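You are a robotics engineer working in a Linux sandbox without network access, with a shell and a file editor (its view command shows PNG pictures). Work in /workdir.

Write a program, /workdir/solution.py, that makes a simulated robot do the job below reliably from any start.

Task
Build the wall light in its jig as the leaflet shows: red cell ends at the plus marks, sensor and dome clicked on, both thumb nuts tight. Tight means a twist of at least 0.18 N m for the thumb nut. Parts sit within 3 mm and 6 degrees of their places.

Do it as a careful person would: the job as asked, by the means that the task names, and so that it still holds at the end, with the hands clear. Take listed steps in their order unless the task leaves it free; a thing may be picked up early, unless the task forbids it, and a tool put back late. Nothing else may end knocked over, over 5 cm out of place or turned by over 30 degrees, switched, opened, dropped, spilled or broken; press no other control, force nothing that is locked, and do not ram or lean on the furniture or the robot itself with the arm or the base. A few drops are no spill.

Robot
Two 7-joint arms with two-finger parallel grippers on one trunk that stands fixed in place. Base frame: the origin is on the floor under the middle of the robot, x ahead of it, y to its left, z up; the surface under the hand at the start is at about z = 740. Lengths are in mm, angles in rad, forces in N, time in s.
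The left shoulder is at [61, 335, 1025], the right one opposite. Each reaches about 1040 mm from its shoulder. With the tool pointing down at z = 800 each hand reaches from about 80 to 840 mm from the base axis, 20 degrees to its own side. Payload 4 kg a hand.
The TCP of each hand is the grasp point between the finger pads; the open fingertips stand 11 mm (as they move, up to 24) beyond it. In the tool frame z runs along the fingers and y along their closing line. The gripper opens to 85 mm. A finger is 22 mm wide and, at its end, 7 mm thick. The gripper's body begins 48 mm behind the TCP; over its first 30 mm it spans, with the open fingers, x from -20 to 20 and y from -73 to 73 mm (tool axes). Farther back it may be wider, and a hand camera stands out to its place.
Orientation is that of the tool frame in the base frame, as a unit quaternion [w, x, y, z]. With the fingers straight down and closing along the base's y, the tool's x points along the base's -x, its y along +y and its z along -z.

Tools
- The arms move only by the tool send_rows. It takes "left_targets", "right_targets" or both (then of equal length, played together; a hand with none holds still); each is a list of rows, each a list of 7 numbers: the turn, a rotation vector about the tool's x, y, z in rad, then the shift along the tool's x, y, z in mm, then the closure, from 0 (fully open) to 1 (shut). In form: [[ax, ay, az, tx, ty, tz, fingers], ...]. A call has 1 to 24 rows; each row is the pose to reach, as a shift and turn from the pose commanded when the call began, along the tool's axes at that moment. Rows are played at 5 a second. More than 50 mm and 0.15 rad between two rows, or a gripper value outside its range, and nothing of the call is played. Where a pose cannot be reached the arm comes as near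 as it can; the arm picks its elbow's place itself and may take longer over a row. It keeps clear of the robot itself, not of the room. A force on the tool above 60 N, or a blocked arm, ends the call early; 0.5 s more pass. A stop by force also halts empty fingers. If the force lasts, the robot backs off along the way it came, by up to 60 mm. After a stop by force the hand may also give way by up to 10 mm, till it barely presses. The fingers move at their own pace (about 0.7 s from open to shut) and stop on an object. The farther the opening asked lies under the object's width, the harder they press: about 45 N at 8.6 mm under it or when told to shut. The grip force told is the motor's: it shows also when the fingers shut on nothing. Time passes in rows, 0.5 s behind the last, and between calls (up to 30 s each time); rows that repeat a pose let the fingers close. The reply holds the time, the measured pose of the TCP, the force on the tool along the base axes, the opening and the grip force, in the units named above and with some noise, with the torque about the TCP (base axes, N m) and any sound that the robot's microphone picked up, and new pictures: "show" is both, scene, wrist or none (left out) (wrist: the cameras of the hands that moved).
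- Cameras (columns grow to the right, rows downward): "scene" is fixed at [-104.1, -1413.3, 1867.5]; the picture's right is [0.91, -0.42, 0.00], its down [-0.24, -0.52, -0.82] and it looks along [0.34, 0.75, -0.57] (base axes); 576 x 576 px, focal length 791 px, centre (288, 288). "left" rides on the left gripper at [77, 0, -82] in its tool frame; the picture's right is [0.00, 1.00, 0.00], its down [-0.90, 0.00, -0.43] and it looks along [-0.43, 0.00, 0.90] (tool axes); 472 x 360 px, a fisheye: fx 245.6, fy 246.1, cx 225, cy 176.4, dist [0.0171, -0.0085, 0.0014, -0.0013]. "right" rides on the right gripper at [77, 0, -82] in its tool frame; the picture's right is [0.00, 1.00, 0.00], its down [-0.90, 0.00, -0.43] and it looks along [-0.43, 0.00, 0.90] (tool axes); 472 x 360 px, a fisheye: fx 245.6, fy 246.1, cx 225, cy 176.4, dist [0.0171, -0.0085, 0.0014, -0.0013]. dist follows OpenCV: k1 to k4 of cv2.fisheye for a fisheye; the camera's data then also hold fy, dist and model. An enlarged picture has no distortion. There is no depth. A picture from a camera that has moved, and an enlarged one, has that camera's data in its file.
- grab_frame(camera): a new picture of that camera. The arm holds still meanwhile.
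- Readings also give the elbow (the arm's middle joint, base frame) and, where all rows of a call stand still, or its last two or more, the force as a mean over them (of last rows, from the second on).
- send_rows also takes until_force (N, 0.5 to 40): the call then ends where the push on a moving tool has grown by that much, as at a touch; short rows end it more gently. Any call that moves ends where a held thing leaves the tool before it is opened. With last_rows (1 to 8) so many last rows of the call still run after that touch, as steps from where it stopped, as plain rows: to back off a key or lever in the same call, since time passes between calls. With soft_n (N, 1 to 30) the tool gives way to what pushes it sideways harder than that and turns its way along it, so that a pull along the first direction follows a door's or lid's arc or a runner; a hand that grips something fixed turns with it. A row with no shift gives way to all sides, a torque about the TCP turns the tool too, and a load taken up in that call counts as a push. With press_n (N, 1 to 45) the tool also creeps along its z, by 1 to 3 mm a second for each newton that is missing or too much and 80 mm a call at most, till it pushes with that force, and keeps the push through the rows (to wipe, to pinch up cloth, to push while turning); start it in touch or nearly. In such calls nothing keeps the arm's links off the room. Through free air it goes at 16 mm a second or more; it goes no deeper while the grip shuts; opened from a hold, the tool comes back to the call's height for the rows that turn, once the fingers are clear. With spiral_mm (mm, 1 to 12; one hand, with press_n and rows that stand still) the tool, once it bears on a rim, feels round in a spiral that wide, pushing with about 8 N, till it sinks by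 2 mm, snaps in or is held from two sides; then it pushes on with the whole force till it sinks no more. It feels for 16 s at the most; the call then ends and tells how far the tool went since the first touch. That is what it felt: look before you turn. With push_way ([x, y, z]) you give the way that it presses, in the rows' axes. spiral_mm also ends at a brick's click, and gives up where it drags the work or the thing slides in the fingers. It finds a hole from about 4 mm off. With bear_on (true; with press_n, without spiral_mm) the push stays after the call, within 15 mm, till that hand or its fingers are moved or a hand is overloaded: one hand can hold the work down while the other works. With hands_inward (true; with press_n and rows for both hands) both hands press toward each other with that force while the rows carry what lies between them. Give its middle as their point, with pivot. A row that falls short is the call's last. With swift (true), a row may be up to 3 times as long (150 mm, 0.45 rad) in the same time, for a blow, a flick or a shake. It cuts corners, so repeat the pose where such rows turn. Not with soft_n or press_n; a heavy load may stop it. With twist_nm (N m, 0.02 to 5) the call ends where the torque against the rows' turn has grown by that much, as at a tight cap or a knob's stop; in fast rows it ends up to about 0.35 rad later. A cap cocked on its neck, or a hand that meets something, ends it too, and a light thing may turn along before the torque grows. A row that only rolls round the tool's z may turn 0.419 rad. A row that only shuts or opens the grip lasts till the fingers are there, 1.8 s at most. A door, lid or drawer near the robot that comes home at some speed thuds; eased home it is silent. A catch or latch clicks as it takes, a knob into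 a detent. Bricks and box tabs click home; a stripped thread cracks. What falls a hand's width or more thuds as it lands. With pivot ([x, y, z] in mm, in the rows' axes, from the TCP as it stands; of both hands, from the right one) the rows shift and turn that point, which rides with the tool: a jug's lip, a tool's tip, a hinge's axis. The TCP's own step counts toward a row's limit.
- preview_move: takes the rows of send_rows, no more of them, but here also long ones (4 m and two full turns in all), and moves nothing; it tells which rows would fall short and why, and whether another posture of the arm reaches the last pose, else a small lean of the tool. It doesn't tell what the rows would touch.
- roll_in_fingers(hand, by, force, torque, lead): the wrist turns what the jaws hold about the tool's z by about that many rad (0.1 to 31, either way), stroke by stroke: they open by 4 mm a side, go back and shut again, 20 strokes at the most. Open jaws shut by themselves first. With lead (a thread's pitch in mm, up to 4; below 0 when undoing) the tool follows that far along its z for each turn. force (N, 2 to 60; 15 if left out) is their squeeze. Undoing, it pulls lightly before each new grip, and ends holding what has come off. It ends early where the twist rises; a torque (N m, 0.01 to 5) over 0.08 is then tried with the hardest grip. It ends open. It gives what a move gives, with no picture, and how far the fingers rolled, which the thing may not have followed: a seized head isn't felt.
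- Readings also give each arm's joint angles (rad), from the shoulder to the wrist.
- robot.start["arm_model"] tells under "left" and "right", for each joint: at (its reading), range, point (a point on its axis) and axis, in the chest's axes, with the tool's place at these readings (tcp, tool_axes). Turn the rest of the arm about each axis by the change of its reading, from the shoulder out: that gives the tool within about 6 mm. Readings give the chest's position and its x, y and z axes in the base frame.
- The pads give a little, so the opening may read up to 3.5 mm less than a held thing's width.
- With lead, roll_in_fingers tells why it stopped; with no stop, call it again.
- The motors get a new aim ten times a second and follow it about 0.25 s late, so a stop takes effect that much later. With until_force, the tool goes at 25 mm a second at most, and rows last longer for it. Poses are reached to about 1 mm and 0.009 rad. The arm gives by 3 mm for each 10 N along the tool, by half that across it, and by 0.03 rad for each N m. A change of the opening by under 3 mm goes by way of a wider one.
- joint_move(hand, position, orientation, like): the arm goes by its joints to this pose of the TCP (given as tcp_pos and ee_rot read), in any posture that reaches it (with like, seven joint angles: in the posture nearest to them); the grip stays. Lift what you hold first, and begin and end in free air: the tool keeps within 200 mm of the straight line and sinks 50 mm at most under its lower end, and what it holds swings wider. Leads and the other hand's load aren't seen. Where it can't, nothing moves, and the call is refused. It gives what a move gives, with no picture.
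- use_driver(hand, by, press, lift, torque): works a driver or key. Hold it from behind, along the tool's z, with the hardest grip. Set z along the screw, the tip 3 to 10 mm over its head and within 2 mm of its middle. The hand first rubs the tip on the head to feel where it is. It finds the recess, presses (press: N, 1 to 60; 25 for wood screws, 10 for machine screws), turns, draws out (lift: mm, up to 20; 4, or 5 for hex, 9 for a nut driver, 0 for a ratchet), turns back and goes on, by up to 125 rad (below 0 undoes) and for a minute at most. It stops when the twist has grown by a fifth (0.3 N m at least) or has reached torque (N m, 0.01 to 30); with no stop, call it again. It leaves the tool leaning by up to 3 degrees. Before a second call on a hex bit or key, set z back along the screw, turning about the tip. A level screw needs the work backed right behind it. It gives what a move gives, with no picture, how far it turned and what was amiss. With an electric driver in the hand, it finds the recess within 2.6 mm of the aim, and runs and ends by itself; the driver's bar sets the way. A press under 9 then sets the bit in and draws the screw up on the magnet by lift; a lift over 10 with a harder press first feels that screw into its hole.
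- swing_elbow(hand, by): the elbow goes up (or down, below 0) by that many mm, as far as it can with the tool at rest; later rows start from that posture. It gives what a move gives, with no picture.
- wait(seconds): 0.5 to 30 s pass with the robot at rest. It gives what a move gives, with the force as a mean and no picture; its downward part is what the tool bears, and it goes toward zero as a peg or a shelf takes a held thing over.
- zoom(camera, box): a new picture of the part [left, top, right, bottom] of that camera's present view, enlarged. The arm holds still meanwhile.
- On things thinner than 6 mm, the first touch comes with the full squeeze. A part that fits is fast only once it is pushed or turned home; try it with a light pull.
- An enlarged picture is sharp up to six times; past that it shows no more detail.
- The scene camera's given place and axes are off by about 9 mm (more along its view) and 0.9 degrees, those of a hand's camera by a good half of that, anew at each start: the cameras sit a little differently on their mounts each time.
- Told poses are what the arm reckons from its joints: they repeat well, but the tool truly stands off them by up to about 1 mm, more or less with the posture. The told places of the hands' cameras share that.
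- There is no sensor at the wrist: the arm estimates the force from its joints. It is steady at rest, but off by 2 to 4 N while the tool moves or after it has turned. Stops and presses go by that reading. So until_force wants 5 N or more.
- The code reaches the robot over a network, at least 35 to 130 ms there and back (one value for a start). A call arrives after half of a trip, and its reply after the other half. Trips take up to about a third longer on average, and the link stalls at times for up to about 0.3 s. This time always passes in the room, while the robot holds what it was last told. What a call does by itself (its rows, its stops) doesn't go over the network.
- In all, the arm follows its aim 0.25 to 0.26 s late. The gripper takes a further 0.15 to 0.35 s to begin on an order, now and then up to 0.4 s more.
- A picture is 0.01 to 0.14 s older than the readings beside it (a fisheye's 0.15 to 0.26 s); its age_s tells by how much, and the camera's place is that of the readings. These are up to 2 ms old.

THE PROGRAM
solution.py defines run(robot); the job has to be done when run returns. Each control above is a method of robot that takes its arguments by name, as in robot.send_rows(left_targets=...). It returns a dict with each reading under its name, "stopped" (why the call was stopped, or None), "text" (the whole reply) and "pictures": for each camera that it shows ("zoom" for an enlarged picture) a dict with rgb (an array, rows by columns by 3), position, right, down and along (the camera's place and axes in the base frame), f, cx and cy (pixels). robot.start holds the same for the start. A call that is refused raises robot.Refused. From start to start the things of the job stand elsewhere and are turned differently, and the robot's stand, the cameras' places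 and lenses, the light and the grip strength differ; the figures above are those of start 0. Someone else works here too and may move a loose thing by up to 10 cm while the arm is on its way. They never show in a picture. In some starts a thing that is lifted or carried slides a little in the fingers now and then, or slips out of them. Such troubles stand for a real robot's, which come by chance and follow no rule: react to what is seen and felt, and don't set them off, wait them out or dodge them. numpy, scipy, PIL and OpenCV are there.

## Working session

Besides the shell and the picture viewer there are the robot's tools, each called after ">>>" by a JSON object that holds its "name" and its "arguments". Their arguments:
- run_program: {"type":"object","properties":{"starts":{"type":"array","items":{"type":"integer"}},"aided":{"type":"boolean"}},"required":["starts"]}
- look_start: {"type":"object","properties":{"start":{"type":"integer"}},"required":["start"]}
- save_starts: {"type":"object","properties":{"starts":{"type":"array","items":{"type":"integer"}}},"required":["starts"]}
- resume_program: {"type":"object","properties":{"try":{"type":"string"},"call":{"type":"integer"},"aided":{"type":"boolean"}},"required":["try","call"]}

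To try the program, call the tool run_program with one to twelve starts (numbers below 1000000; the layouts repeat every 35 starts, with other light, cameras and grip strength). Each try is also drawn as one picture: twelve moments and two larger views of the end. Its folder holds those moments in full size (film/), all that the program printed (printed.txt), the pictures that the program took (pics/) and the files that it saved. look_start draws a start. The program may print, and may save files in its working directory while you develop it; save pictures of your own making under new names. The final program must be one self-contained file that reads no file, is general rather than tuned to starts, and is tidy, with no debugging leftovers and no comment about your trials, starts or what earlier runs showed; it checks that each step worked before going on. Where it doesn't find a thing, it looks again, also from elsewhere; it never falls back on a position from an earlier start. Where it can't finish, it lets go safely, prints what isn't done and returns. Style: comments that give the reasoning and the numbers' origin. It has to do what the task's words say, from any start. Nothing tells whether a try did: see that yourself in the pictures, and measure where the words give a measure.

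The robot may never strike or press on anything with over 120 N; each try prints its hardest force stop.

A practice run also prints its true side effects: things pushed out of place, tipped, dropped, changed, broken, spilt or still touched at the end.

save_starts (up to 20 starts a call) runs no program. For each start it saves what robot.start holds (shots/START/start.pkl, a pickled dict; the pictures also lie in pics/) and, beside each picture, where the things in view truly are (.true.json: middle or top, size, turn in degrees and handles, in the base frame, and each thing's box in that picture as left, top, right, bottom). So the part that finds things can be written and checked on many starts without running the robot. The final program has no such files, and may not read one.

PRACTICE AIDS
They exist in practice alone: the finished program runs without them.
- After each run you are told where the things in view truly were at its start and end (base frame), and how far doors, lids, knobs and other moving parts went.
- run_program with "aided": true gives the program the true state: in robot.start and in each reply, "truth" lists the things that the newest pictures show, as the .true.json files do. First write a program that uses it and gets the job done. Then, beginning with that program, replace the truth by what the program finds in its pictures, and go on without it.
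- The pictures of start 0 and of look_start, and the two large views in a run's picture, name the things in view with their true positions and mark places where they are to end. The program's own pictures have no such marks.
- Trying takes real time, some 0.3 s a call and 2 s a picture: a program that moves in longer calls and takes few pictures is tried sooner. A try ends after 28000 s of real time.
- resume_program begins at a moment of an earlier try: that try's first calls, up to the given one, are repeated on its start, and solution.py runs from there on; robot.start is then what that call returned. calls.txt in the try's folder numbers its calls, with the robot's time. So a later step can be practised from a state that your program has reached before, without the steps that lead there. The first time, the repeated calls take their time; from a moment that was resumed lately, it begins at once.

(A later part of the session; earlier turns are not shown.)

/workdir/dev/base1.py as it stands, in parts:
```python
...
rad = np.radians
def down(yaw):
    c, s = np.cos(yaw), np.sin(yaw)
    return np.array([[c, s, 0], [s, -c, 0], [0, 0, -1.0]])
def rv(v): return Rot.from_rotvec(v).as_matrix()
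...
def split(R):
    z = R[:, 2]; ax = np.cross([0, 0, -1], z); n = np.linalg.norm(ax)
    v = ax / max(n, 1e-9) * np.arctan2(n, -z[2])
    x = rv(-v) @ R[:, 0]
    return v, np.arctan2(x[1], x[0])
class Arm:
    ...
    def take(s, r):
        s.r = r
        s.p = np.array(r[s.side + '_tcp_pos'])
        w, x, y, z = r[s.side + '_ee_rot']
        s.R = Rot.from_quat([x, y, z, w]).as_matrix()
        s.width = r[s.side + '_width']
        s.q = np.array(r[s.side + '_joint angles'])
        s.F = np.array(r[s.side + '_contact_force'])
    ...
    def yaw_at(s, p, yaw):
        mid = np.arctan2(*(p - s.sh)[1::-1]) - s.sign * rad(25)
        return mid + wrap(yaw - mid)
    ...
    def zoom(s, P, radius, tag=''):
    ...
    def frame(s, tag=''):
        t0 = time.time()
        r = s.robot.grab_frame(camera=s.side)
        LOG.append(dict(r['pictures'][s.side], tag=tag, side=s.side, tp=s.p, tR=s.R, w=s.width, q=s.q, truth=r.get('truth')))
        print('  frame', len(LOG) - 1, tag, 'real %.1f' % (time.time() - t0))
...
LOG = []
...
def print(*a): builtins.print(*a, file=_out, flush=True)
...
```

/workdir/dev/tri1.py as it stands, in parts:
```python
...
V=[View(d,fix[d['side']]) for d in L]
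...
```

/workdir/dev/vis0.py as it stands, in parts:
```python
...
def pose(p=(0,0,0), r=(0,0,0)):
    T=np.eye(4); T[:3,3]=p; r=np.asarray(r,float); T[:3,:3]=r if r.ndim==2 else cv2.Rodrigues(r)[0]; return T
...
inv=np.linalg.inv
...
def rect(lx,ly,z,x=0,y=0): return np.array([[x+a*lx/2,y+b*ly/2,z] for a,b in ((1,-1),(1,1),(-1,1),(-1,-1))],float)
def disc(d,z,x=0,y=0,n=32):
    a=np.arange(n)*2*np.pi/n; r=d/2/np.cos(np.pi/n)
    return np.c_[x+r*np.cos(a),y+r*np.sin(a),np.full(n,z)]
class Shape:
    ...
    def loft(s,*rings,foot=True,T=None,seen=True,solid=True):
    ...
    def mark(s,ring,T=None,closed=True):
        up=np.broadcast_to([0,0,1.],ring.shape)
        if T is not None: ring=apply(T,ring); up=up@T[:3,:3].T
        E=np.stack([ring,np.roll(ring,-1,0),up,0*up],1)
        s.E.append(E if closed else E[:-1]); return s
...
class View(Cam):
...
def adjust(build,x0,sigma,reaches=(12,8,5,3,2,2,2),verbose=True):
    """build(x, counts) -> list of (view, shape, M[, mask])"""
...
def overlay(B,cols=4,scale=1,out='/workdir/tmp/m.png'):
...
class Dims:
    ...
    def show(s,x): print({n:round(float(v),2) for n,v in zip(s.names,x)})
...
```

```bash
cd /workdir/dev; cat > dim1.py <<'EOF'
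from tri1 import *
def case(wh=14,wt=2.5,fl=2.5,px=127,pl=19,pw=48,ps=21,pt=24,pc=2.5,sx=126.7,sd=5,st=61,sc=2,td=3,c0=-115,cp=68,ct=2,cw=22,ch=17,lx=21.5,ly=10.5,ll=5,lw=2,lh=10,ry=19,rx=104,rl=24,rh=6,rw=2,plx=27.3,ply=18.5,pa=7,pb=2.2,th=44):
    s=Shape(1.0)
    def box(lx,ly,z0,z1,x=0,y=0,**k): s.loft(rect(lx,ly,z0,x,y),rect(lx,ly,z1,x,y),**k)
    box(280,54,0,fl,seen=False)
    for a in (1,-1):
        box(280,wt,0,wh,0,a*(27-wt/2)); box(wt,54-2*wt,0,wh,a*(140-wt/2))
        s.loft(rect(pl,pw,fl,a*px),rect(pl,pw,ps,a*px),rect(pl-2*pc,pw-2*pc,pt,a*px))
        s.loft(disc(sd,pt,a*sx,n=16),disc(sd,st-sc,a*sx,n=16),disc(td,st,a*sx,n=16))
        box(rl,rw,fl,rh,rx,a*ry)
    for k in range(4): box(ct,cw,fl,ch,c0+k*cp)
    for k in range(3):
        m=c0+(k+.5)*cp
        for a in (1,-1):
            for b in (1,-1): box(ll,lw,fl,lh,m+a*lx,b*ly)
        for b in (-1,0,1):
            A,B=pa/2,pb/2; q=np.array([[A,-B],[A,B],[B,B]]); q=np.r_[q,q@[[0,1],[-1,0]]]; q=np.r_[q,-q]
            s.mark(np.c_[q+[m+plx,b*ply],np.full(12,fl+.1)])
    return s
def strip(l=269,w=40,t=1.6,hx=126.5,hd=6,l0=34,lp=30.5,d0=8.5,h0=4,d1=5,h1=6,fo=24.5,fh=5.6,fw=2,yd=5,yh=6.5):
    s=Shape(1.0); s.loft(rect(l,w,0),rect(l,w,t))
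    for a in (1,-1):
        s.mark(disc(hd,t,a*hx,n=16))
        s.loft(rect(fo,fw,t,0,a*(fo-fw)/2),rect(fo,fw,fh,0,a*(fo-fw)/2)); s.loft(rect(fw,fo,t,a*(fo-fw)/2),rect(fw,fo,fh,a*(fo-fw)/2))
        for k in range(3):
            x=a*(l0+k*lp); s.loft(disc(d0,t,x,n=24),disc(d0,h0,x,n=24),disc(d1,h1,x,n=24),disc(d1,yh,x,n=24))
    return s
def hood(l=280,w=54,h=37,hx=126.5,hd=6,l0=34,lp=30.5,wd=22,co=20,ci=14,ch=41,cc=1):
    s=Shape(1.0); s.loft(rect(l,w,0),rect(l,w,h)); s.loft(disc(co,h),disc(co,ch-cc),disc(co-2*cc,ch)); s.mark(disc(ci,ch))
    for a in (1,-1):
        s.mark(disc(hd,h,a*hx,n=16))
        for k in range(3): s.mark(disc(wd,h,a*(l0+k*lp)))
    return s
def board(l=26,w=36,t=1.6,bl=14,bw=14,bh=17.6,cx=6,cy=13,cl=6,cw=4,chh=2.8):
    s=Shape(.7); s.loft(rect(l,w,0),rect(l,w,t)); s.loft(rect(bl,bw,t),rect(bl,bw,bh))
    for a in (1,-1):
        for b in (1,-1): s.loft(rect(cl,cw,t,a*cx,b*cy),rect(cl,cw,chh,a*cx,b*cy))
    return s
def nut(d=24,h=14,z0=4,hub=14,hd=5.5,kd=25):
    s=Shape(.7); s.loft(disc(kd,z0),disc(kd,h-1.5),disc(d,h)); s.loft(disc(hub,0),disc(hub,z0)); s.mark(disc(hd,h)); return s
def sensor(w=20,h=14,d=8,t=18):
    s=Shape(.7); s.loft(rect(w,w,0),rect(w,w,h)); s.loft(disc(d,h),disc(d,t)); return s
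def cell(l=65,d=18,r=12):
    s=Shape(1); T=pose([0,0,9],[0,np.pi/2,0]); s.loft(disc(d,-l/2),disc(d,l/2),T=T); return s
def cup(d=27,h=16,i=24):
    s=Shape(1); s.loft(disc(d,0),disc(d,h)); s.mark(disc(i,h)); return s
def lens(l=92,w=33,z0=4,z1=7):
    s=Shape(1); s.loft(rect(l,w,z0),rect(l,w,z1)); return s
def dome(d=25,h0=10,d1=22,h1=14,d2=16,h2=17,d3=8,h3=19):
    s=Shape(.7); s.loft(disc(d,0),disc(d,h0),disc(d1,h1),disc(d2,h2),disc(d3,h3)); return s
import inspect
def fit(fn,views,p,yaw,fixed=(),reaches=(8,6,5,4,3,3,2,2)):
    D=Dims(fn,**{k:v.default for k,v in inspect.signature(fn).parameters.items()}); n=len(views)
    def build(x):
        sh=D(x[3+3*n:]); return [(v,sh,inv(v.T)@pose(np.r_[p]+[x[0],x[1],0]+x[3+3*k:6+3*k],[0,0,np.radians(yaw)+x[2]])) for k,v in enumerate(views)]
    x=adjust(build,np.r_[np.zeros(3+3*n),D.x0],np.r_[9,9,.1,[.02]*3*n,0*D.x0],(25,15,10,6),False)
    x=adjust(build,x,np.r_[9,9,.1,[.02]*3*n,[0 if k in fixed else 1 for k in D.names]],reaches)
    print(fn.__name__,x[:3],x[3:3+3*n].round(1)); D.show(x[3+3*n:]); return build(x)
if __name__=='__main__':
    ex=lambda n,s='right': View(f'../runs/005_start3/pics/{n:03d}_zoom.png',fix[s])
    B=fit(case,V[5:13],[688,304,740],-89)
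    B2=fit(strip,V[13:17],[765,240,752],-90)
    B3=fit(hood,V[31:35],[683,-25,740],-90,('l',))
    B4=fit(board,V[17:19],[775,564,740],156)
    B5=fit(nut,V[19:21],[672,544,740],0)
    B6=fit(sensor,V[23:25],[489,558,740],92)
    fit(cell,V[21:23],[591,550,740],-10)
    B7=fit(cup,[V[35],ex(32)],[618,-155,740],0)
    B8=fit(lens,[V[37],V[38],ex(28)],[501,-123,740],-166)
    B9=fit(dome,[V[39],ex(39)],[808,-141,740],0,('d1','d2','d3'))
    overlay([B[4],B[5],B2[0],B3[1],B5[0],B7[1],B8[1],B9[0]],4,1)
EOF
python3 dim1.py
```

```text
med [0.42, 0.5, 0.56, 0.33, 0.43, 0.33, 0.52, 0.49]
case [-0.821 -0.729  0.003] [ 0.1  0.1  0.   0.1  0.1  0.  -0.2  0.2  0.  -0.   0.1 -0.  -0.2 -0.2 -0.   0.1 -0.1  0.1  0.1  0.  -0.   0.1 -0.3  0. ]
{'wh': 9.87, 'wt': 2.92, 'fl': 2.78, 'px': 127.15, 'pl': 17.62, 'pw': 46.2, 'ps': 21.12, 'pt': 23.95, 'pc': 2.48, 'sx': 126.67, 'sd': 4.92, 'st': 60.64, 'sc': 1.22, 'td': 2.97, 'c0': -116.9, 'cp': 68.94, 'ct': 2.73, 'cw': 24.88, 'ch': 16.6, 'lx': 21.96, 'ly': 11.12, 'll': 5.84, 'lw': 2.72, 'lh': 9.51, 'ry': 19.5, 'rx': 103.75, 'rl': 24.75, 'rh': 6.93, 'rw': 1.07, 'plx': 27.01, 'ply': 18.44, 'pa': 8.11, 'pb': 2.5, 'th': 44.0}
med [0.35, 0.26, 0.46, 0.21]
strip [-0.608 -0.388 -0.   ] [ 0.  -0.2 -0.  -0.   0.1 -0.  -0.   0.1 -0.1  0.  -0.  -0. ]
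{'l': 267.31, 'w': 39.59, 't': 1.49, 'hx': 126.94, 'hd': 5.87, 'l0': 33.63, 'lp': 31.35, 'd0': 8.89, 'h0': 3.56, 'd1': 5.3, 'h1': 6.15, 'fo': 24.44, 'fh': 4.83, 'fw': 1.86, 'yd': 5.0, 'yh': 6.21}
med [0.22, 0.38, 0.44, 0.3]
hood [-0.574  0.836 -0.002] [ 0.1  0.   0.  -0.1 -0.1 -0.1  0.   0.1  0.  -0.  -0.  -0. ]
{'l': 280.0, 'w': 53.91, 'h': 36.84, 'hx': 126.92, 'hd': 6.21, 'l0': 33.89, 'lp': 31.08, 'wd': 23.76, 'co': 20.68, 'ci': 14.63, 'ch': 40.81, 'cc': 1.01}
med [0.33, 0.48]
board [-0.127 -0.637  0.009] [ 0.2 -0.1 -0.  -0.2  0.1 -0.2]
{'l': 25.2, 'w': 35.39, 't': 1.21, 'bl': 13.24, 'bw': 13.07, 'bh': 17.72, 'cx': 5.95, 'cy': 12.88, 'cl': 5.78, 'cw': 3.91, 'chh': 2.73}
med [0.31, 0.3]
nut [ 0.327  0.468 -0.004] [ 0.2 -0.1  0.2 -0.2  0.1  0. ]
{'d': 23.76, 'h': 14.15, 'z0': 4.81, 'hub': 13.49, 'hd': 5.58, 'kd': 24.99}
med [0.62, 0.45]
sensor [-0.602 -0.745  0.006] [-0.   0.  -0.   0.  -0.  -0.1]
{'w': 19.73, 'h': 13.63, 'd': 8.09, 't': 17.48}
med [0.19, 0.16]
cell [-1.045 -0.036 -0.001] [-0.1 -0.1  0.   0.1  0.1 -0. ]
{'l': 64.29, 'd': 18.22, 'r': 12.0}
med [0.89, 0.21]
cup [ 0.05   1.186 -0.14 ] [ 0.  -0.2  0.  -0.   0.2 -0. ]
{'d': 26.87, 'h': 15.89, 'i': 24.29}
med [1.2, 0.13, 0.21]
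lens [-0.883  1.322  0.001] [-0.  -0.2  0.  -0.  -0.1  0.1  0.   0.2  0. ]
{'l': 91.68, 'w': 33.14, 'z0': 8.0, 'z1': 7.97}
med [0.71, 0.13]
dome [-1.298  0.53  -0.195] [-0.1 -0.  -0.   0.1  0.   0. ]
{'d': 25.86, 'h0': 8.81, 'd1': 22.0, 'h1': 14.63, 'd2': 16.0, 'h2': 16.9, 'd3': 8.0, 'h3': 19.11}
```

View /workdir/tmp/m.png

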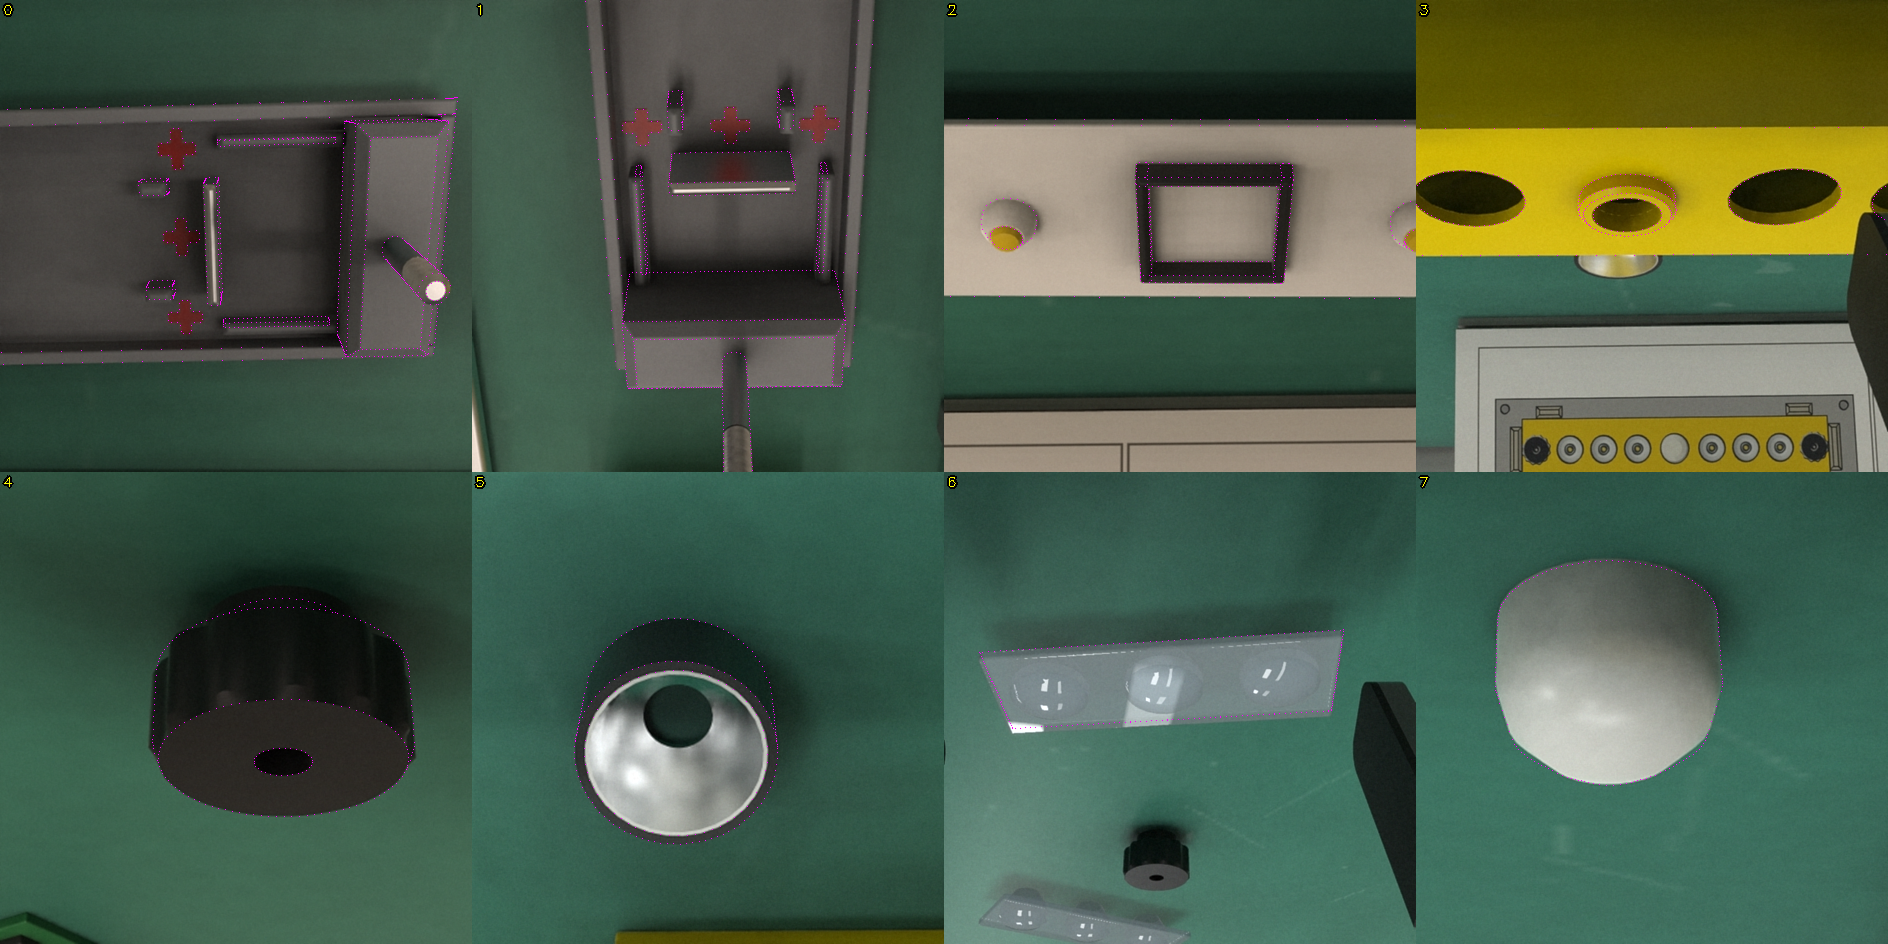

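```bash
cd /workdir
cat dev/base1.py > solution.py; cat >> solution.py <<'EOF'
def both(robot, goals, w, hold=2):
    paths = {}
    n = 1
    for a, (p, R) in goals.items():
        p = np.array(p, float); v0, a0 = split(a.cR); v1, a1 = split(R); a0, a1 = a.yaw_at(a.cp, a0), a.yaw_at(p, a1)
        n = int(max(n, np.ceil(np.linalg.norm(p - a.cp) / 70), np.ceil((abs(a1 - a0) + np.linalg.norm(v1 - v0)) / .3)))
        paths[a] = (p, v0, v1, a0, a1)
    kw = {}
    for a, (p, v0, v1, a0, a1) in paths.items():
        P = [(a.cp + (p - a.cp) * u, rv(v0 + (v1 - v0) * u) @ down(a0 + (a1 - a0) * u)) for u in np.arange(1, n + 1) / n]; P += P[-1:] * hold
        kw[a.side + '_targets'] = [[float(v) for v in (*Rot.from_matrix(a.cR.T @ R).as_rotvec(), *(a.cR.T @ (p - a.cp)), 1 - w / 85)] for p, R in P]
        a.cp, a.cR = P[-1]; a.grip = 1 - w / 85
    t0 = time.time()
    r = robot.send_rows(swift=True, **kw)
    for a in goals: a.take(r); print(a.side, n, (a.p - a.cp).round(1), a.q, r[a.side + '_elbow'], r['time'], 'real %.1f' % (time.time() - t0))
    print([l for l in r['text'].split('\n') if not l.startswith(('time', 'left_', 'right_', 'chest'))])
def main(robot, L, R):
    for a in (L, R): LOG.append(dict(robot.start['pictures'][a.side], tag='start', side=a.side, tp=a.p, tR=a.R, w=a.width, q=a.q))
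    for (pl, yl), (pr, yr) in ((((400,300,980),180), ((400,-260,980),180)), (((630,170,960),180), ((630,-120,960),180)), (((640,420,950),-140), ((640,-370,950),140))):
        both(robot, {L: (pl, down(rad(yl))), R: (pr, down(rad(yr)))}, 0)
        L.frame('survey'); R.frame('survey')
    for a in (L, R): a.zoom(a.p-[0,0,5], 25, 'fingers')
    both(robot, {L: ((560,230,900), down(rad(0))), R: ((560,-130,900), down(rad(0)))}, 0)
    L.frame('survey'); R.frame('survey')
    for a in (L, R): a.zoom(a.p-[0,0,5], 25, 'fingers')
    for a in (L, R):
        r = robot.swing_elbow(hand=a.side, by=100); print(r['text'])
EOF
```

```text
(no output)
```

>>> {"name": "run_program", "arguments": {"starts": [0,1,3,6,9,10,13,18,23,26,27,32], "aided": true}}

```text
start 0: the program ran to its end; ended at 12 s after 18 calls; force stops 0; side effects: none; picture: runs/008_start0/film.png
truly, at the start (base frame, mm): back case middle [540.0, 354.0, 771.0], turned -172.0 degrees; light hood middle [621.0, -162.0, 761.0], turned 94.0 degrees; lamp strip middle [715.0, 40.0, 755.0], turned -90.0 degrees; lithium cell middle [448.0, 264.0, 752.0], turned -6.0 degrees; lithium cell middle [335.0, 121.0, 749.0], turned -101.0 degrees; lithium cell middle [502.0, 125.0, 749.0], turned -23.0 degrees; driver board middle [428.0, 71.0, 749.0], turned -73.0 degrees; reflector cup middle [381.0, -140.0, 748.0], turned -136.0 degrees; reflector cup middle [406.0, -336.0, 748.0], turned -172.0 degrees; reflector cup middle [444.0, -424.0, 748.0], turned 35.0 degrees; reflector cup middle [377.0, -77.0, 748.0], turned -151.0 degrees; reflector cup middle [453.0, -118.0, 748.0], turned -147.0 degrees; reflector cup middle [306.0, -114.0, 748.0], turned -46.0 degrees; triple lens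 middle [714.0, -196.0, 745.0], turned -86.0 degrees; triple lens middle [849.0, -365.0, 745.0], turned 91.0 degrees; sensor block middle [627.0, 102.0, 749.0], turned -118.0 degrees
truly, at the end (base frame, mm): back case middle [540.0, 354.0, 771.0], turned -172.0 degrees; light hood middle [621.0, -162.0, 761.0], turned 94.0 degrees; lamp strip middle [715.0, 40.0, 755.0], turned -90.0 degrees; lithium cell middle [448.0, 264.0, 752.0], turned -6.0 degrees; lithium cell middle [335.0, 121.0, 749.0], turned -101.0 degrees; lithium cell middle [502.0, 125.0, 749.0], turned -23.0 degrees; driver board middle [428.0, 71.0, 749.0], turned -73.0 degrees; reflector cup middle [381.0, -140.0, 748.0], turned -136.0 degrees; reflector cup middle [406.0, -336.0, 748.0], turned -172.0 degrees; reflector cup middle [444.0, -424.0, 748.0], turned 35.0 degrees; reflector cup middle [377.0, -77.0, 748.0], turned -151.0 degrees; reflector cup middle [453.0, -118.0, 748.0], turned -147.0 degrees; reflector cup middle [306.0, -114.0, 748.0], turned -46.0 degrees; triple lens middle [714.0, -196.0, 745.0], turned -86.0 degrees; triple lens middle [849.0, -365.0, 745.0], turned 91.0 degrees; sensor block middle [627.0, 102.0, 749.0], turned -118.0 degrees

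start 1: the program ran to its end; ended at 13 s after 18 calls; force stops 0; side effects: none; picture: runs/008_start1/film.png
truly, at the start (base frame, mm): back case middle [629.0, 338.0, 771.0], turned -87.0 degrees; light hood middle [637.0, -39.0, 761.0], turned -95.0 degrees; lamp strip middle [715.0, 240.0, 755.0], turned -90.0 degrees; lithium cell middle [385.0, 444.0, 749.0], turned 107.0 degrees; lithium cell middle [316.0, 258.0, 749.0], turned 172.0 degrees; lithium cell middle [345.0, 336.0, 749.0], turned 9.0 degrees; driver board middle [439.0, 260.0, 749.0], turned 152.0 degrees; reflector cup middle [568.0, -259.0, 748.0], turned -174.0 degrees; reflector cup middle [457.0, 44.0, 748.0], turned -90.0 degrees; reflector cup middle [555.0, -106.0, 748.0], turned 55.0 degrees; reflector cup middle [777.0, -156.0, 748.0], turned -5.0 degrees; reflector cup middle [391.0, -318.0, 748.0], turned 175.0 degrees; reflector cup middle [325.0, -84.0, 748.0], turned -124.0 degrees; triple lens middle [862.0, -145.0, 745.0], turned 156.0 degrees; triple lens middle [486.0, -108.0, 745.0], turned -91.0 degrees; sensor block middle [771.0, 440.0, 749.0], turned -108.0 degrees
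truly, at the end (base frame, mm): back case middle [629.0, 338.0, 771.0], turned -87.0 degrees; light hood middle [637.0, -39.0, 761.0], turned -95.0 degrees; lamp strip middle [715.0, 240.0, 755.0], turned -90.0 degrees; lithium cell middle [385.0, 444.0, 749.0], turned 107.0 degrees; lithium cell middle [316.0, 258.0, 749.0], turned 172.0 degrees; lithium cell middle [345.0, 336.0, 749.0], turned 9.0 degrees; driver board middle [439.0, 260.0, 749.0], turned 152.0 degrees; reflector cup middle [568.0, -259.0, 748.0], turned -174.0 degrees; reflector cup middle [457.0, 44.0, 748.0], turned -90.0 degrees; reflector cup middle [555.0, -106.0, 748.0], turned 55.0 degrees; reflector cup middle [777.0, -156.0, 748.0], turned -5.0 degrees; reflector cup middle [391.0, -318.0, 748.0], turned 175.0 degrees; reflector cup middle [325.0, -84.0, 748.0], turned -124.0 degrees; triple lens middle [862.0, -145.0, 745.0], turned 156.0 degrees; triple lens middle [486.0, -108.0, 745.0], turned -91.0 degrees; sensor block middle [771.0, 440.0, 749.0], turned -108.0 degrees

start 3: the program ran to its end; ended at 14 s after 18 calls; force stops 0; side effects: none; picture: runs/008_start3/film.png
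truly, at the start (base frame, mm): back case middle [688.0, 304.0, 771.0], turned -89.0 degrees; light hood middle [683.0, -25.0, 761.0], turned -90.0 degrees; lamp strip middle [765.0, 240.0, 755.0], turned -90.0 degrees; lithium cell middle [591.0, 550.0, 749.0], turned -10.0 degrees; lithium cell middle [394.0, 284.0, 749.0], turned -121.0 degrees; lithium cell middle [504.0, 209.0, 749.0], turned -86.0 degrees; driver board middle [775.0, 564.0, 749.0], turned 156.0 degrees; reflector cup middle [331.0, -200.0, 748.0], turned -149.0 degrees; reflector cup middle [758.0, -26.0, 748.0], turned 31.0 degrees; reflector cup middle [618.0, -155.0, 748.0], turned -30.0 degrees; reflector cup middle [451.0, 119.0, 748.0], turned -64.0 degrees; reflector cup middle [742.0, -105.0, 748.0], turned -19.0 degrees; reflector cup middle [507.0, 67.0, 748.0], turned 46.0 degrees; triple lens middle [501.0, -123.0, 745.0], turned -166.0 degrees; triple lens middle [493.0, -302.0, 745.0], turned -21.0 degrees; sensor block middle [489.0, 558.0, 749.0], turned 92.0 degrees
truly, at the end (base frame, mm): back case middle [688.0, 304.0, 771.0], turned -89.0 degrees; light hood middle [683.0, -25.0, 761.0], turned -90.0 degrees; lamp strip middle [765.0, 240.0, 755.0], turned -90.0 degrees; lithium cell middle [591.0, 550.0, 749.0], turned -10.0 degrees; lithium cell middle [394.0, 284.0, 749.0], turned -121.0 degrees; lithium cell middle [504.0, 209.0, 749.0], turned -86.0 degrees; driver board middle [775.0, 564.0, 749.0], turned 156.0 degrees; reflector cup middle [331.0, -200.0, 748.0], turned -149.0 degrees; reflector cup middle [758.0, -26.0, 748.0], turned 31.0 degrees; reflector cup middle [618.0, -155.0, 748.0], turned -30.0 degrees; reflector cup middle [451.0, 119.0, 748.0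], turned -64.0 degrees; reflector cup middle [742.0, -105.0, 748.0], turned -19.0 degrees; reflector cup middle [507.0, 67.0, 748.0], turned 46.0 degrees; triple lens middle [501.0, -123.0, 745.0], turned -166.0 degrees; triple lens middle [493.0, -302.0, 745.0], turned -21.0 degrees; sensor block middle [489.0, 558.0, 749.0], turned 92.0 degrees

start 6: the program ran to its end; ended at 17 s after 18 calls; force stops 0; side effects: none; picture: runs/008_start6/film.png
truly, at the start (base frame, mm): back case middle [632.0, 238.0, 771.0], turned -90.0 degrees; light hood middle [609.0, -127.0, 761.0], turned 88.0 degrees; lamp strip middle [715.0, 140.0, 755.0], turned -90.0 degrees; lithium cell middle [386.0, 278.0, 749.0], turned 106.0 degrees; lithium cell middle [508.0, 314.0, 753.0], turned 0.0 degrees; lithium cell middle [510.0, 214.0, 749.0], turned 0.0 degrees; driver board middle [449.0, 451.0, 749.0], turned 110.0 degrees; reflector cup middle [587.0, -374.0, 748.0], turned -5.0 degrees; reflector cup middle [687.0, -48.0, 748.0], turned 142.0 degrees; reflector cup middle [692.0, -238.0, 748.0], turned -169.0 degrees; reflector cup middle [412.0, -57.0, 748.0], turned 66.0 degrees; reflector cup middle [541.0, -318.0, 748.0], turned -131.0 degrees; reflector cup middle [817.0, -311.0, 748.0], turned 43.0 degrees; triple lens middle [424.0, 79.0, 745.0], turned 83.0 degrees; triple lens middle [689.0, -151.0, 745.0], turned 99.0 degrees; sensor block middle [447.0, 181.0, 749.0], turned 100.0 degrees
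truly, at the end (base frame, mm): back case middle [632.0, 238.0, 771.0], turned -90.0 degrees; light hood middle [609.0, -127.0, 761.0], turned 88.0 degrees; lamp strip middle [715.0, 140.0, 755.0], turned -90.0 degrees; lithium cell middle [386.0, 278.0, 749.0], turned 106.0 degrees; lithium cell middle [508.0, 314.0, 753.0], turned 0.0 degrees; lithium cell middle [510.0, 214.0, 749.0], turned 0.0 degrees; driver board middle [449.0, 451.0, 749.0], turned 110.0 degrees; reflector cup middle [587.0, -374.0, 748.0], turned -5.0 degrees; reflector cup middle [687.0, -48.0, 748.0], turned 142.0 degrees; reflector cup middle [692.0, -238.0, 748.0], turned -169.0 degrees; reflector cup middle [412.0, -57.0, 748.0], turned 66.0 degrees; reflector cup middle [541.0, -318.0, 748.0], turned -131.0 degrees; reflector cup middle [817.0, -311.0, 748.0], turned 43.0 degrees; triple lens middle [424.0, 79.0, 745.0], turned 83.0 degrees; triple lens middle [689.0, -151.0, 745.0], turned 99.0 degrees; sensor block middle [447.0, 181.0, 749.0], turned 100.0 degrees

start 9: the program ran to its end; ended at 15 s after 18 calls; force stops 0; side effects: none; picture: runs/008_start9/film.png
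truly, at the start (base frame, mm): back case middle [811.0, 327.0, 771.0], turned 0.0 degrees; light hood middle [380.0, 82.0, 761.0], turned -99.0 degrees; lamp strip middle [717.0, 127.0, 755.0], turned -90.0 degrees; lithium cell middle [299.0, 345.0, 749.0], turned -166.0 degrees; lithium cell middle [448.0, 316.0, 752.0], turned 165.0 degrees; lithium cell middle [500.0, 231.0, 751.0], turned 145.0 degrees; driver board middle [775.0, 431.0, 749.0], turned -78.0 degrees; reflector cup middle [806.0, -274.0, 748.0], turned -56.0 degrees; reflector cup middle [533.0, -169.0, 748.0], turned -68.0 degrees; reflector cup middle [346.0, -151.0, 748.0], turned 150.0 degrees; reflector cup middle [440.0, -177.0, 748.0], turned 5.0 degrees; reflector cup middle [647.0, 66.0, 748.0], turned 14.0 degrees; reflector cup middle [695.0, -314.0, 748.0], turned 94.0 degrees; triple lens middle [645.0, -168.0, 745.0], turned 25.0 degrees; triple lens middle [506.0, -315.0, 745.0], turned -157.0 degrees; sensor block middle [577.0, 338.0, 749.0], turned 152.0 degrees
truly, at the end (base frame, mm): back case middle [811.0, 327.0, 771.0], turned 0.0 degrees; light hood middle [380.0, 82.0, 761.0], turned -99.0 degrees; lamp strip middle [717.0, 127.0, 755.0], turned -90.0 degrees; lithium cell middle [299.0, 345.0, 749.0], turned -166.0 degrees; lithium cell middle [448.0, 316.0, 752.0], turned 165.0 degrees; lithium cell middle [500.0, 231.0, 751.0], turned 145.0 degrees; driver board middle [775.0, 431.0, 749.0], turned -78.0 degrees; reflector cup middle [806.0, -274.0, 748.0], turned -56.0 degrees; reflector cup middle [533.0, -169.0, 748.0], turned -68.0 degrees; reflector cup middle [346.0, -151.0, 748.0], turned 150.0 degrees; reflector cup middle [440.0, -177.0, 748.0],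 turned 5.0 degrees; reflector cup middle [647.0, 66.0, 748.0], turned 14.0 degrees; reflector cup middle [695.0, -314.0, 748.0], turned 94.0 degrees; triple lens middle [645.0, -168.0, 745.0], turned 25.0 degrees; triple lens middle [506.0, -315.0, 745.0], turned -157.0 degrees; sensor block middle [577.0, 338.0, 749.0], turned 152.0 degrees

start 10: the program ran to its end; ended at 14 s after 18 calls; force stops 0; side effects: none; picture: runs/008_start10/film.png
truly, at the start (base frame, mm): back case middle [639.0, 122.0, 771.0], turned -89.0 degrees; light hood middle [622.0, -201.0, 761.0], turned -94.0 degrees; lamp strip middle [715.0, 40.0, 755.0], turned -90.0 degrees; lithium cell middle [470.0, 310.0, 749.0], turned -165.0 degrees; lithium cell middle [298.0, 137.0, 749.0], turned -55.0 degrees; lithium cell middle [591.0, 154.0, 749.0], turned -72.0 degrees; driver board middle [817.0, 284.0, 749.0], turned -165.0 degrees; reflector cup middle [374.0, -192.0, 748.0], turned 55.0 degrees; reflector cup middle [371.0, -23.0, 748.0], turned 8.0 degrees; reflector cup middle [427.0, -253.0, 748.0], turned 166.0 degrees; reflector cup middle [428.0, -86.0, 748.0], turned -87.0 degrees; reflector cup middle [490.0, -370.0, 748.0], turned -132.0 degrees; reflector cup middle [375.0, -338.0, 748.0], turned 75.0 degrees; triple lens middle [714.0, -179.0, 745.0], turned -95.0 degrees; triple lens middle [759.0, -331.0, 745.0], turned 101.0 degrees; sensor block middle [433.0, 49.0, 749.0], turned 169.0 degrees
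truly, at the end (base frame, mm): back case middle [639.0, 122.0, 771.0], turned -89.0 degrees; light hood middle [622.0, -201.0, 761.0], turned -94.0 degrees; lamp strip middle [715.0, 40.0, 755.0], turned -90.0 degrees; lithium cell middle [470.0, 310.0, 749.0], turned -165.0 degrees; lithium cell middle [298.0, 137.0, 749.0], turned -55.0 degrees; lithium cell middle [591.0, 154.0, 749.0], turned -72.0 degrees; driver board middle [817.0, 284.0, 749.0], turned -165.0 degrees; reflector cup middle [374.0, -192.0, 748.0], turned 55.0 degrees; reflector cup middle [371.0, -23.0, 748.0], turned 8.0 degrees; reflector cup middle [427.0, -253.0, 748.0], turned 166.0 degrees; reflector cup middle [428.0, -86.0, 748.0], turned -87.0 degrees; reflector cup middle [490.0, -370.0, 748.0], turned -132.0 degrees; reflector cup middle [375.0, -338.0, 748.0], turned 75.0 degrees; triple lens middle [714.0, -179.0, 745.0], turned -95.0 degrees; triple lens middle [759.0, -331.0, 745.0], turned 101.0 degrees; sensor block middle [433.0, 49.0, 749.0], turned 169.0 degrees

start 13: the program ran to its end; ended at 13 s after 18 calls; force stops 0; side effects: none; picture: runs/008_start13/film.png
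truly, at the start (base frame, mm): back case middle [675.0, 263.0, 771.0], turned -91.0 degrees; light hood middle [685.0, -37.0, 761.0], turned -92.0 degrees; lamp strip middle [765.0, 190.0, 755.0], turned -90.0 degrees; lithium cell middle [504.0, 500.0, 749.0], turned -97.0 degrees; lithium cell middle [454.0, 269.0, 749.0], turned 28.0 degrees; lithium cell middle [558.0, 316.0, 753.0], turned 0.0 degrees; driver board middle [797.0, 426.0, 749.0], turned -75.0 degrees; reflector cup middle [625.0, -239.0, 748.0], turned 106.0 degrees; reflector cup middle [719.0, -214.0, 748.0], turned -95.0 degrees; reflector cup middle [557.0, -111.0, 748.0], turned 163.0 degrees; reflector cup middle [478.0, -41.0, 748.0], turned 65.0 degrees; reflector cup middle [516.0, -292.0, 748.0], turned -1.0 degrees; reflector cup middle [478.0, -210.0, 748.0], turned 62.0 degrees; triple lens middle [773.0, -21.0, 745.0], turned 109.0 degrees; triple lens middle [796.0, -226.0, 745.0], turned 40.0 degrees; sensor block middle [621.0, 566.0, 749.0], turned -66.0 degrees
truly, at the end (base frame, mm): back case middle [675.0, 263.0, 771.0], turned -91.0 degrees; light hood middle [685.0, -37.0, 761.0], turned -92.0 degrees; lamp strip middle [765.0, 190.0, 755.0], turned -90.0 degrees; lithium cell middle [504.0, 500.0, 749.0], turned -97.0 degrees; lithium cell middle [454.0, 269.0, 749.0], turned 28.0 degrees; lithium cell middle [558.0, 316.0, 753.0], turned 0.0 degrees; driver board middle [797.0, 426.0, 749.0], turned -75.0 degrees; reflector cup middle [625.0, -239.0, 748.0], turned 106.0 degrees; reflector cup middle [719.0, -214.0, 748.0], turned -95.0 degrees; reflector cup middle [557.0, -111.0, 748.0], turned 163.0 degrees; reflector cup middle [478.0, -41.0, 748.0], turned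 65.0 degrees; reflector cup middle [516.0, -292.0, 748.0], turned -1.0 degrees; reflector cup middle [478.0, -210.0, 748.0], turned 62.0 degrees; triple lens middle [773.0, -21.0, 745.0], turned 109.0 degrees; triple lens middle [796.0, -226.0, 745.0], turned 40.0 degrees; sensor block middle [621.0, 566.0, 749.0], turned -66.0 degrees

start 18: the program ran to its end; ended at 15 s after 18 calls; force stops 0; side effects: none; picture: runs/008_start18/film.png
truly, at the start (base frame, mm): back case middle [861.0, 332.0, 771.0], turned 75.0 degrees; light hood middle [739.0, -208.0, 761.0], turned -94.0 degrees; lamp strip middle [815.0, 40.0, 755.0], turned -90.0 degrees; lithium cell middle [459.0, 275.0, 749.0], turned -132.0 degrees; lithium cell middle [739.0, 94.0, 749.0], turned 40.0 degrees; lithium cell middle [514.0, 68.0, 749.0], turned -64.0 degrees; driver board middle [569.0, 321.0, 749.0], turned 47.0 degrees; reflector cup middle [507.0, -36.0, 748.0], turned -117.0 degrees; reflector cup middle [555.0, -336.0, 748.0], turned 111.0 degrees; reflector cup middle [601.0, -553.0, 748.0], turned -12.0 degrees; reflector cup middle [745.0, -388.0, 748.0], turned 103.0 degrees; reflector cup middle [511.0, -86.0, 748.0], turned 170.0 degrees; reflector cup middle [879.0, -391.0, 748.0], turned -123.0 degrees; triple lens middle [635.0, -303.0, 745.0], turned 138.0 degrees; triple lens middle [456.0, -151.0, 745.0], turned -3.0 degrees; sensor block middle [728.0, 268.0, 749.0], turned -31.0 degrees
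truly, at the end (base frame, mm): back case middle [861.0, 332.0, 771.0], turned 75.0 degrees; light hood middle [739.0, -208.0, 761.0], turned -94.0 degrees; lamp strip middle [815.0, 40.0, 755.0], turned -90.0 degrees; lithium cell middle [459.0, 275.0, 749.0], turned -132.0 degrees; lithium cell middle [739.0, 94.0, 749.0], turned 40.0 degrees; lithium cell middle [514.0, 68.0, 749.0], turned -64.0 degrees; driver board middle [569.0, 321.0, 749.0], turned 47.0 degrees; reflector cup middle [507.0, -36.0, 748.0], turned -117.0 degrees; reflector cup middle [555.0, -336.0, 748.0], turned 111.0 degrees; reflector cup middle [601.0, -553.0, 748.0], turned -12.0 degrees; reflector cup middle [745.0, -388.0, 748.0], turned 103.0 degrees; reflector cup middle [511.0, -86.0, 748.0], turned 170.0 degrees; reflector cup middle [879.0, -391.0, 748.0], turned -123.0 degrees; triple lens middle [635.0, -303.0, 745.0], turned 138.0 degrees; triple lens middle [456.0, -151.0, 745.0], turned -3.0 degrees; sensor block middle [728.0, 268.0, 749.0], turned -31.0 degrees

start 23: the program ran to its end; ended at 15 s after 18 calls; force stops 0; side effects: none; picture: runs/008_start23/film.png
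truly, at the start (base frame, mm): back case middle [642.0, 282.0, 771.0], turned -92.0 degrees; light hood middle [631.0, -20.0, 761.0], turned -91.0 degrees; lamp strip middle [715.0, 240.0, 755.0], turned -90.0 degrees; lithium cell middle [502.0, 504.0, 752.0], turned -75.0 degrees; lithium cell middle [458.0, 384.0, 752.0], turned -164.0 degrees; lithium cell middle [330.0, 199.0, 749.0], turned 165.0 degrees; driver board middle [573.0, 329.0, 749.0], turned -155.0 degrees; reflector cup middle [426.0, 141.0, 748.0], turned -103.0 degrees; reflector cup middle [665.0, -213.0, 748.0], turned -112.0 degrees; reflector cup middle [566.0, -175.0, 748.0], turned -162.0 degrees; reflector cup middle [475.0, -70.0, 748.0], turned -179.0 degrees; reflector cup middle [462.0, -217.0, 748.0], turned -91.0 degrees; reflector cup middle [316.0, -117.0, 748.0], turned 57.0 degrees; triple lens middle [412.0, -17.0, 745.0], turned -103.0 degrees; triple lens middle [818.0, -161.0, 745.0], turned 93.0 degrees; sensor block middle [362.0, 449.0, 749.0], turned -66.0 degrees
truly, at the end (base frame, mm): back case middle [642.0, 282.0, 771.0], turned -92.0 degrees; light hood middle [631.0, -20.0, 761.0], turned -91.0 degrees; lamp strip middle [715.0, 240.0, 755.0], turned -90.0 degrees; lithium cell middle [502.0, 504.0, 752.0], turned -75.0 degrees; lithium cell middle [458.0, 384.0, 752.0], turned -164.0 degrees; lithium cell middle [330.0, 199.0, 749.0], turned 165.0 degrees; driver board middle [573.0, 329.0, 749.0], turned -155.0 degrees; reflector cup middle [426.0, 141.0, 748.0], turned -103.0 degrees; reflector cup middle [665.0, -213.0, 748.0], turned -112.0 degrees; reflector cup middle [566.0, -175.0, 748.0], turned -162.0 degrees; reflector cup middle [475.0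, -70.0, 748.0], turned -179.0 degrees; reflector cup middle [462.0, -217.0, 748.0], turned -91.0 degrees; reflector cup middle [316.0, -117.0, 748.0], turned 57.0 degrees; triple lens middle [412.0, -17.0, 745.0], turned -103.0 degrees; triple lens middle [818.0, -161.0, 745.0], turned 93.0 degrees; sensor block middle [362.0, 449.0, 749.0], turned -66.0 degrees

start 26: the program ran to its end; ended at 15 s after 18 calls; force stops 0; side effects: none; picture: runs/008_start26/film.png
truly, at the start (base frame, mm): back case middle [677.0, 307.0, 771.0], turned -82.0 degrees; light hood middle [693.0, -31.0, 761.0], turned -93.0 degrees; lamp strip middle [765.0, 240.0, 755.0], turned -90.0 degrees; lithium cell middle [619.0, 540.0, 749.0], turned 12.0 degrees; lithium cell middle [558.0, 414.0, 753.0], turned 0.0 degrees; lithium cell middle [558.0, 366.0, 753.0], turned 0.0 degrees; driver board middle [862.0, 423.0, 749.0], turned -98.0 degrees; reflector cup middle [447.0, 19.0, 748.0], turned 39.0 degrees; reflector cup middle [710.0, -297.0, 748.0], turned -151.0 degrees; reflector cup middle [624.0, -121.0, 748.0], turned 24.0 degrees; reflector cup middle [404.0, -38.0, 748.0], turned 107.0 degrees; reflector cup middle [347.0, -75.0, 748.0], turned 51.0 degrees; reflector cup middle [787.0, -109.0, 748.0], turned -165.0 degrees; triple lens middle [784.0, 37.0, 745.0], turned -81.0 degrees; triple lens middle [764.0, -300.0, 745.0], turned 91.0 degrees; sensor block middle [700.0, 638.0, 749.0], turned -56.0 degrees
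truly, at the end (base frame, mm): back case middle [677.0, 307.0, 771.0], turned -82.0 degrees; light hood middle [693.0, -31.0, 761.0], turned -93.0 degrees; lamp strip middle [765.0, 240.0, 755.0], turned -90.0 degrees; lithium cell middle [619.0, 540.0, 749.0], turned 12.0 degrees; lithium cell middle [558.0, 414.0, 753.0], turned 0.0 degrees; lithium cell middle [558.0, 366.0, 753.0], turned 0.0 degrees; reflector cup middle [447.0, 19.0, 748.0], turned 39.0 degrees; reflector cup middle [710.0, -297.0, 748.0], turned -151.0 degrees; reflector cup middle [624.0, -121.0, 748.0], turned 24.0 degrees; reflector cup middle [404.0, -38.0, 748.0], turned 107.0 degrees; reflector cup middle [347.0, -75.0, 748.0], turned 51.0 degrees; reflector cup middle [787.0, -109.0, 748.0], turned -165.0 degrees; triple lens middle [784.0, 37.0, 745.0], turned -81.0 degrees; triple lens middle [764.0, -300.0, 745.0], turned 91.0 degrees; sensor block middle [700.0, 638.0, 749.0], turned -56.0 degrees; sensor dome middle [547.0, -234.0, 749.0], turned 75.0 degrees

start 27: the program ran to its end; ended at 14 s after 18 calls; force stops 0; side effects: none; picture: runs/008_start27/film.png
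truly, at the start (base frame, mm): back case middle [633.0, 216.0, 771.0], turned -92.0 degrees; light hood middle [635.0, -134.0, 761.0], turned -90.0 degrees; lamp strip middle [715.0, 140.0, 755.0], turned -90.0 degrees; lithium cell middle [364.0, 417.0, 749.0], turned 153.0 degrees; lithium cell middle [508.0, 314.0, 753.0], turned 0.0 degrees; lithium cell middle [508.0, 266.0, 753.0], turned 0.0 degrees; driver board middle [553.0, 502.0, 749.0], turned 104.0 degrees; reflector cup middle [366.0, -84.0, 748.0], turned 176.0 degrees; reflector cup middle [432.0, -100.0, 748.0], turned -2.0 degrees; reflector cup middle [689.0, -434.0, 748.0], turned -131.0 degrees; reflector cup middle [455.0, -184.0, 748.0], turned -54.0 degrees; reflector cup middle [745.0, -88.0, 748.0], turned 92.0 degrees; reflector cup middle [530.0, -207.0, 748.0], turned -134.0 degrees; triple lens middle [438.0, 88.0, 745.0], turned 174.0 degrees; triple lens middle [819.0, -278.0, 745.0], turned 77.0 degrees; sensor block middle [710.0, 361.0, 749.0], turned 26.0 degrees
truly, at the end (base frame, mm): back case middle [633.0, 216.0, 771.0], turned -92.0 degrees; light hood middle [635.0, -134.0, 761.0], turned -90.0 degrees; lamp strip middle [715.0, 140.0, 755.0], turned -90.0 degrees; lithium cell middle [364.0, 417.0, 749.0], turned 153.0 degrees; lithium cell middle [508.0, 314.0, 753.0], turned 0.0 degrees; lithium cell middle [508.0, 266.0, 753.0], turned 0.0 degrees; driver board middle [553.0, 502.0, 749.0], turned 104.0 degrees; reflector cup middle [366.0, -84.0, 748.0], turned 176.0 degrees; reflector cup middle [432.0, -100.0, 748.0], turned -2.0 degrees; reflector cup middle [689.0, -434.0, 748.0], turned -131.0 degrees; reflector cup middle [455.0, -184.0, 748.0], turned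 -54.0 degrees; reflector cup middle [745.0, -88.0, 748.0], turned 92.0 degrees; reflector cup middle [530.0, -207.0, 748.0], turned -134.0 degrees; triple lens middle [438.0, 88.0, 745.0], turned 174.0 degrees; triple lens middle [819.0, -278.0, 745.0], turned 77.0 degrees; sensor block middle [710.0, 361.0, 749.0], turned 26.0 degrees

start 32: the program ran to its end; ended at 13 s after 18 calls; force stops 0; side effects: none; picture: runs/008_start32/film.png
truly, at the start (base frame, mm): back case middle [632.0, 202.0, 771.0], turned -84.0 degrees; light hood middle [643.0, -140.0, 761.0], turned -90.0 degrees; lamp strip middle [715.0, 140.0, 755.0], turned -90.0 degrees; lithium cell middle [466.0, 418.0, 749.0], turned -146.0 degrees; lithium cell middle [472.0, 311.0, 753.0], turned -94.0 degrees; lithium cell middle [375.0, 140.0, 749.0], turned -75.0 degrees; driver board middle [454.0, 162.0, 749.0], turned 17.0 degrees; reflector cup middle [422.0, -1.0, 748.0], turned -18.0 degrees; reflector cup middle [416.0, -217.0, 748.0], turned 142.0 degrees; reflector cup middle [342.0, -194.0, 748.0], turned -127.0 degrees; reflector cup middle [436.0, 71.0, 748.0], turned 157.0 degrees; reflector cup middle [571.0, -244.0, 748.0], turned 34.0 degrees; reflector cup middle [721.0, -315.0, 748.0], turned -18.0 degrees; triple lens middle [714.0, -93.0, 745.0], turned -89.0 degrees; triple lens middle [650.0, -366.0, 745.0], turned -3.0 degrees; sensor block middle [792.0, 303.0, 749.0], turned -25.0 degrees
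truly, at the end (base frame, mm): back case middle [632.0, 202.0, 771.0], turned -84.0 degrees; light hood middle [643.0, -140.0, 761.0], turned -90.0 degrees; lamp strip middle [715.0, 140.0, 755.0], turned -90.0 degrees; lithium cell middle [466.0, 418.0, 749.0], turned -146.0 degrees; lithium cell middle [472.0, 311.0, 753.0], turned -94.0 degrees; lithium cell middle [375.0, 140.0, 749.0], turned -75.0 degrees; driver board middle [454.0, 162.0, 749.0], turned 17.0 degrees; reflector cup middle [422.0, -1.0, 748.0], turned -18.0 degrees; reflector cup middle [416.0, -217.0, 748.0], turned 142.0 degrees; reflector cup middle [342.0, -194.0, 748.0], turned -127.0 degrees; reflector cup middle [436.0, 71.0, 748.0], turned 157.0 degrees; reflector cup middle [571.0, -244.0, 748.0], turned 34.0 degrees; reflector cup middle [721.0, -315.0, 748.0], turned -18.0 degrees; triple lens middle [714.0, -93.0, 745.0], turned -89.0 degrees; triple lens middle [650.0, -366.0, 745.0], turned -3.0 degrees; sensor block middle [792.0, 303.0, 749.0], turned -25.0 degrees
```

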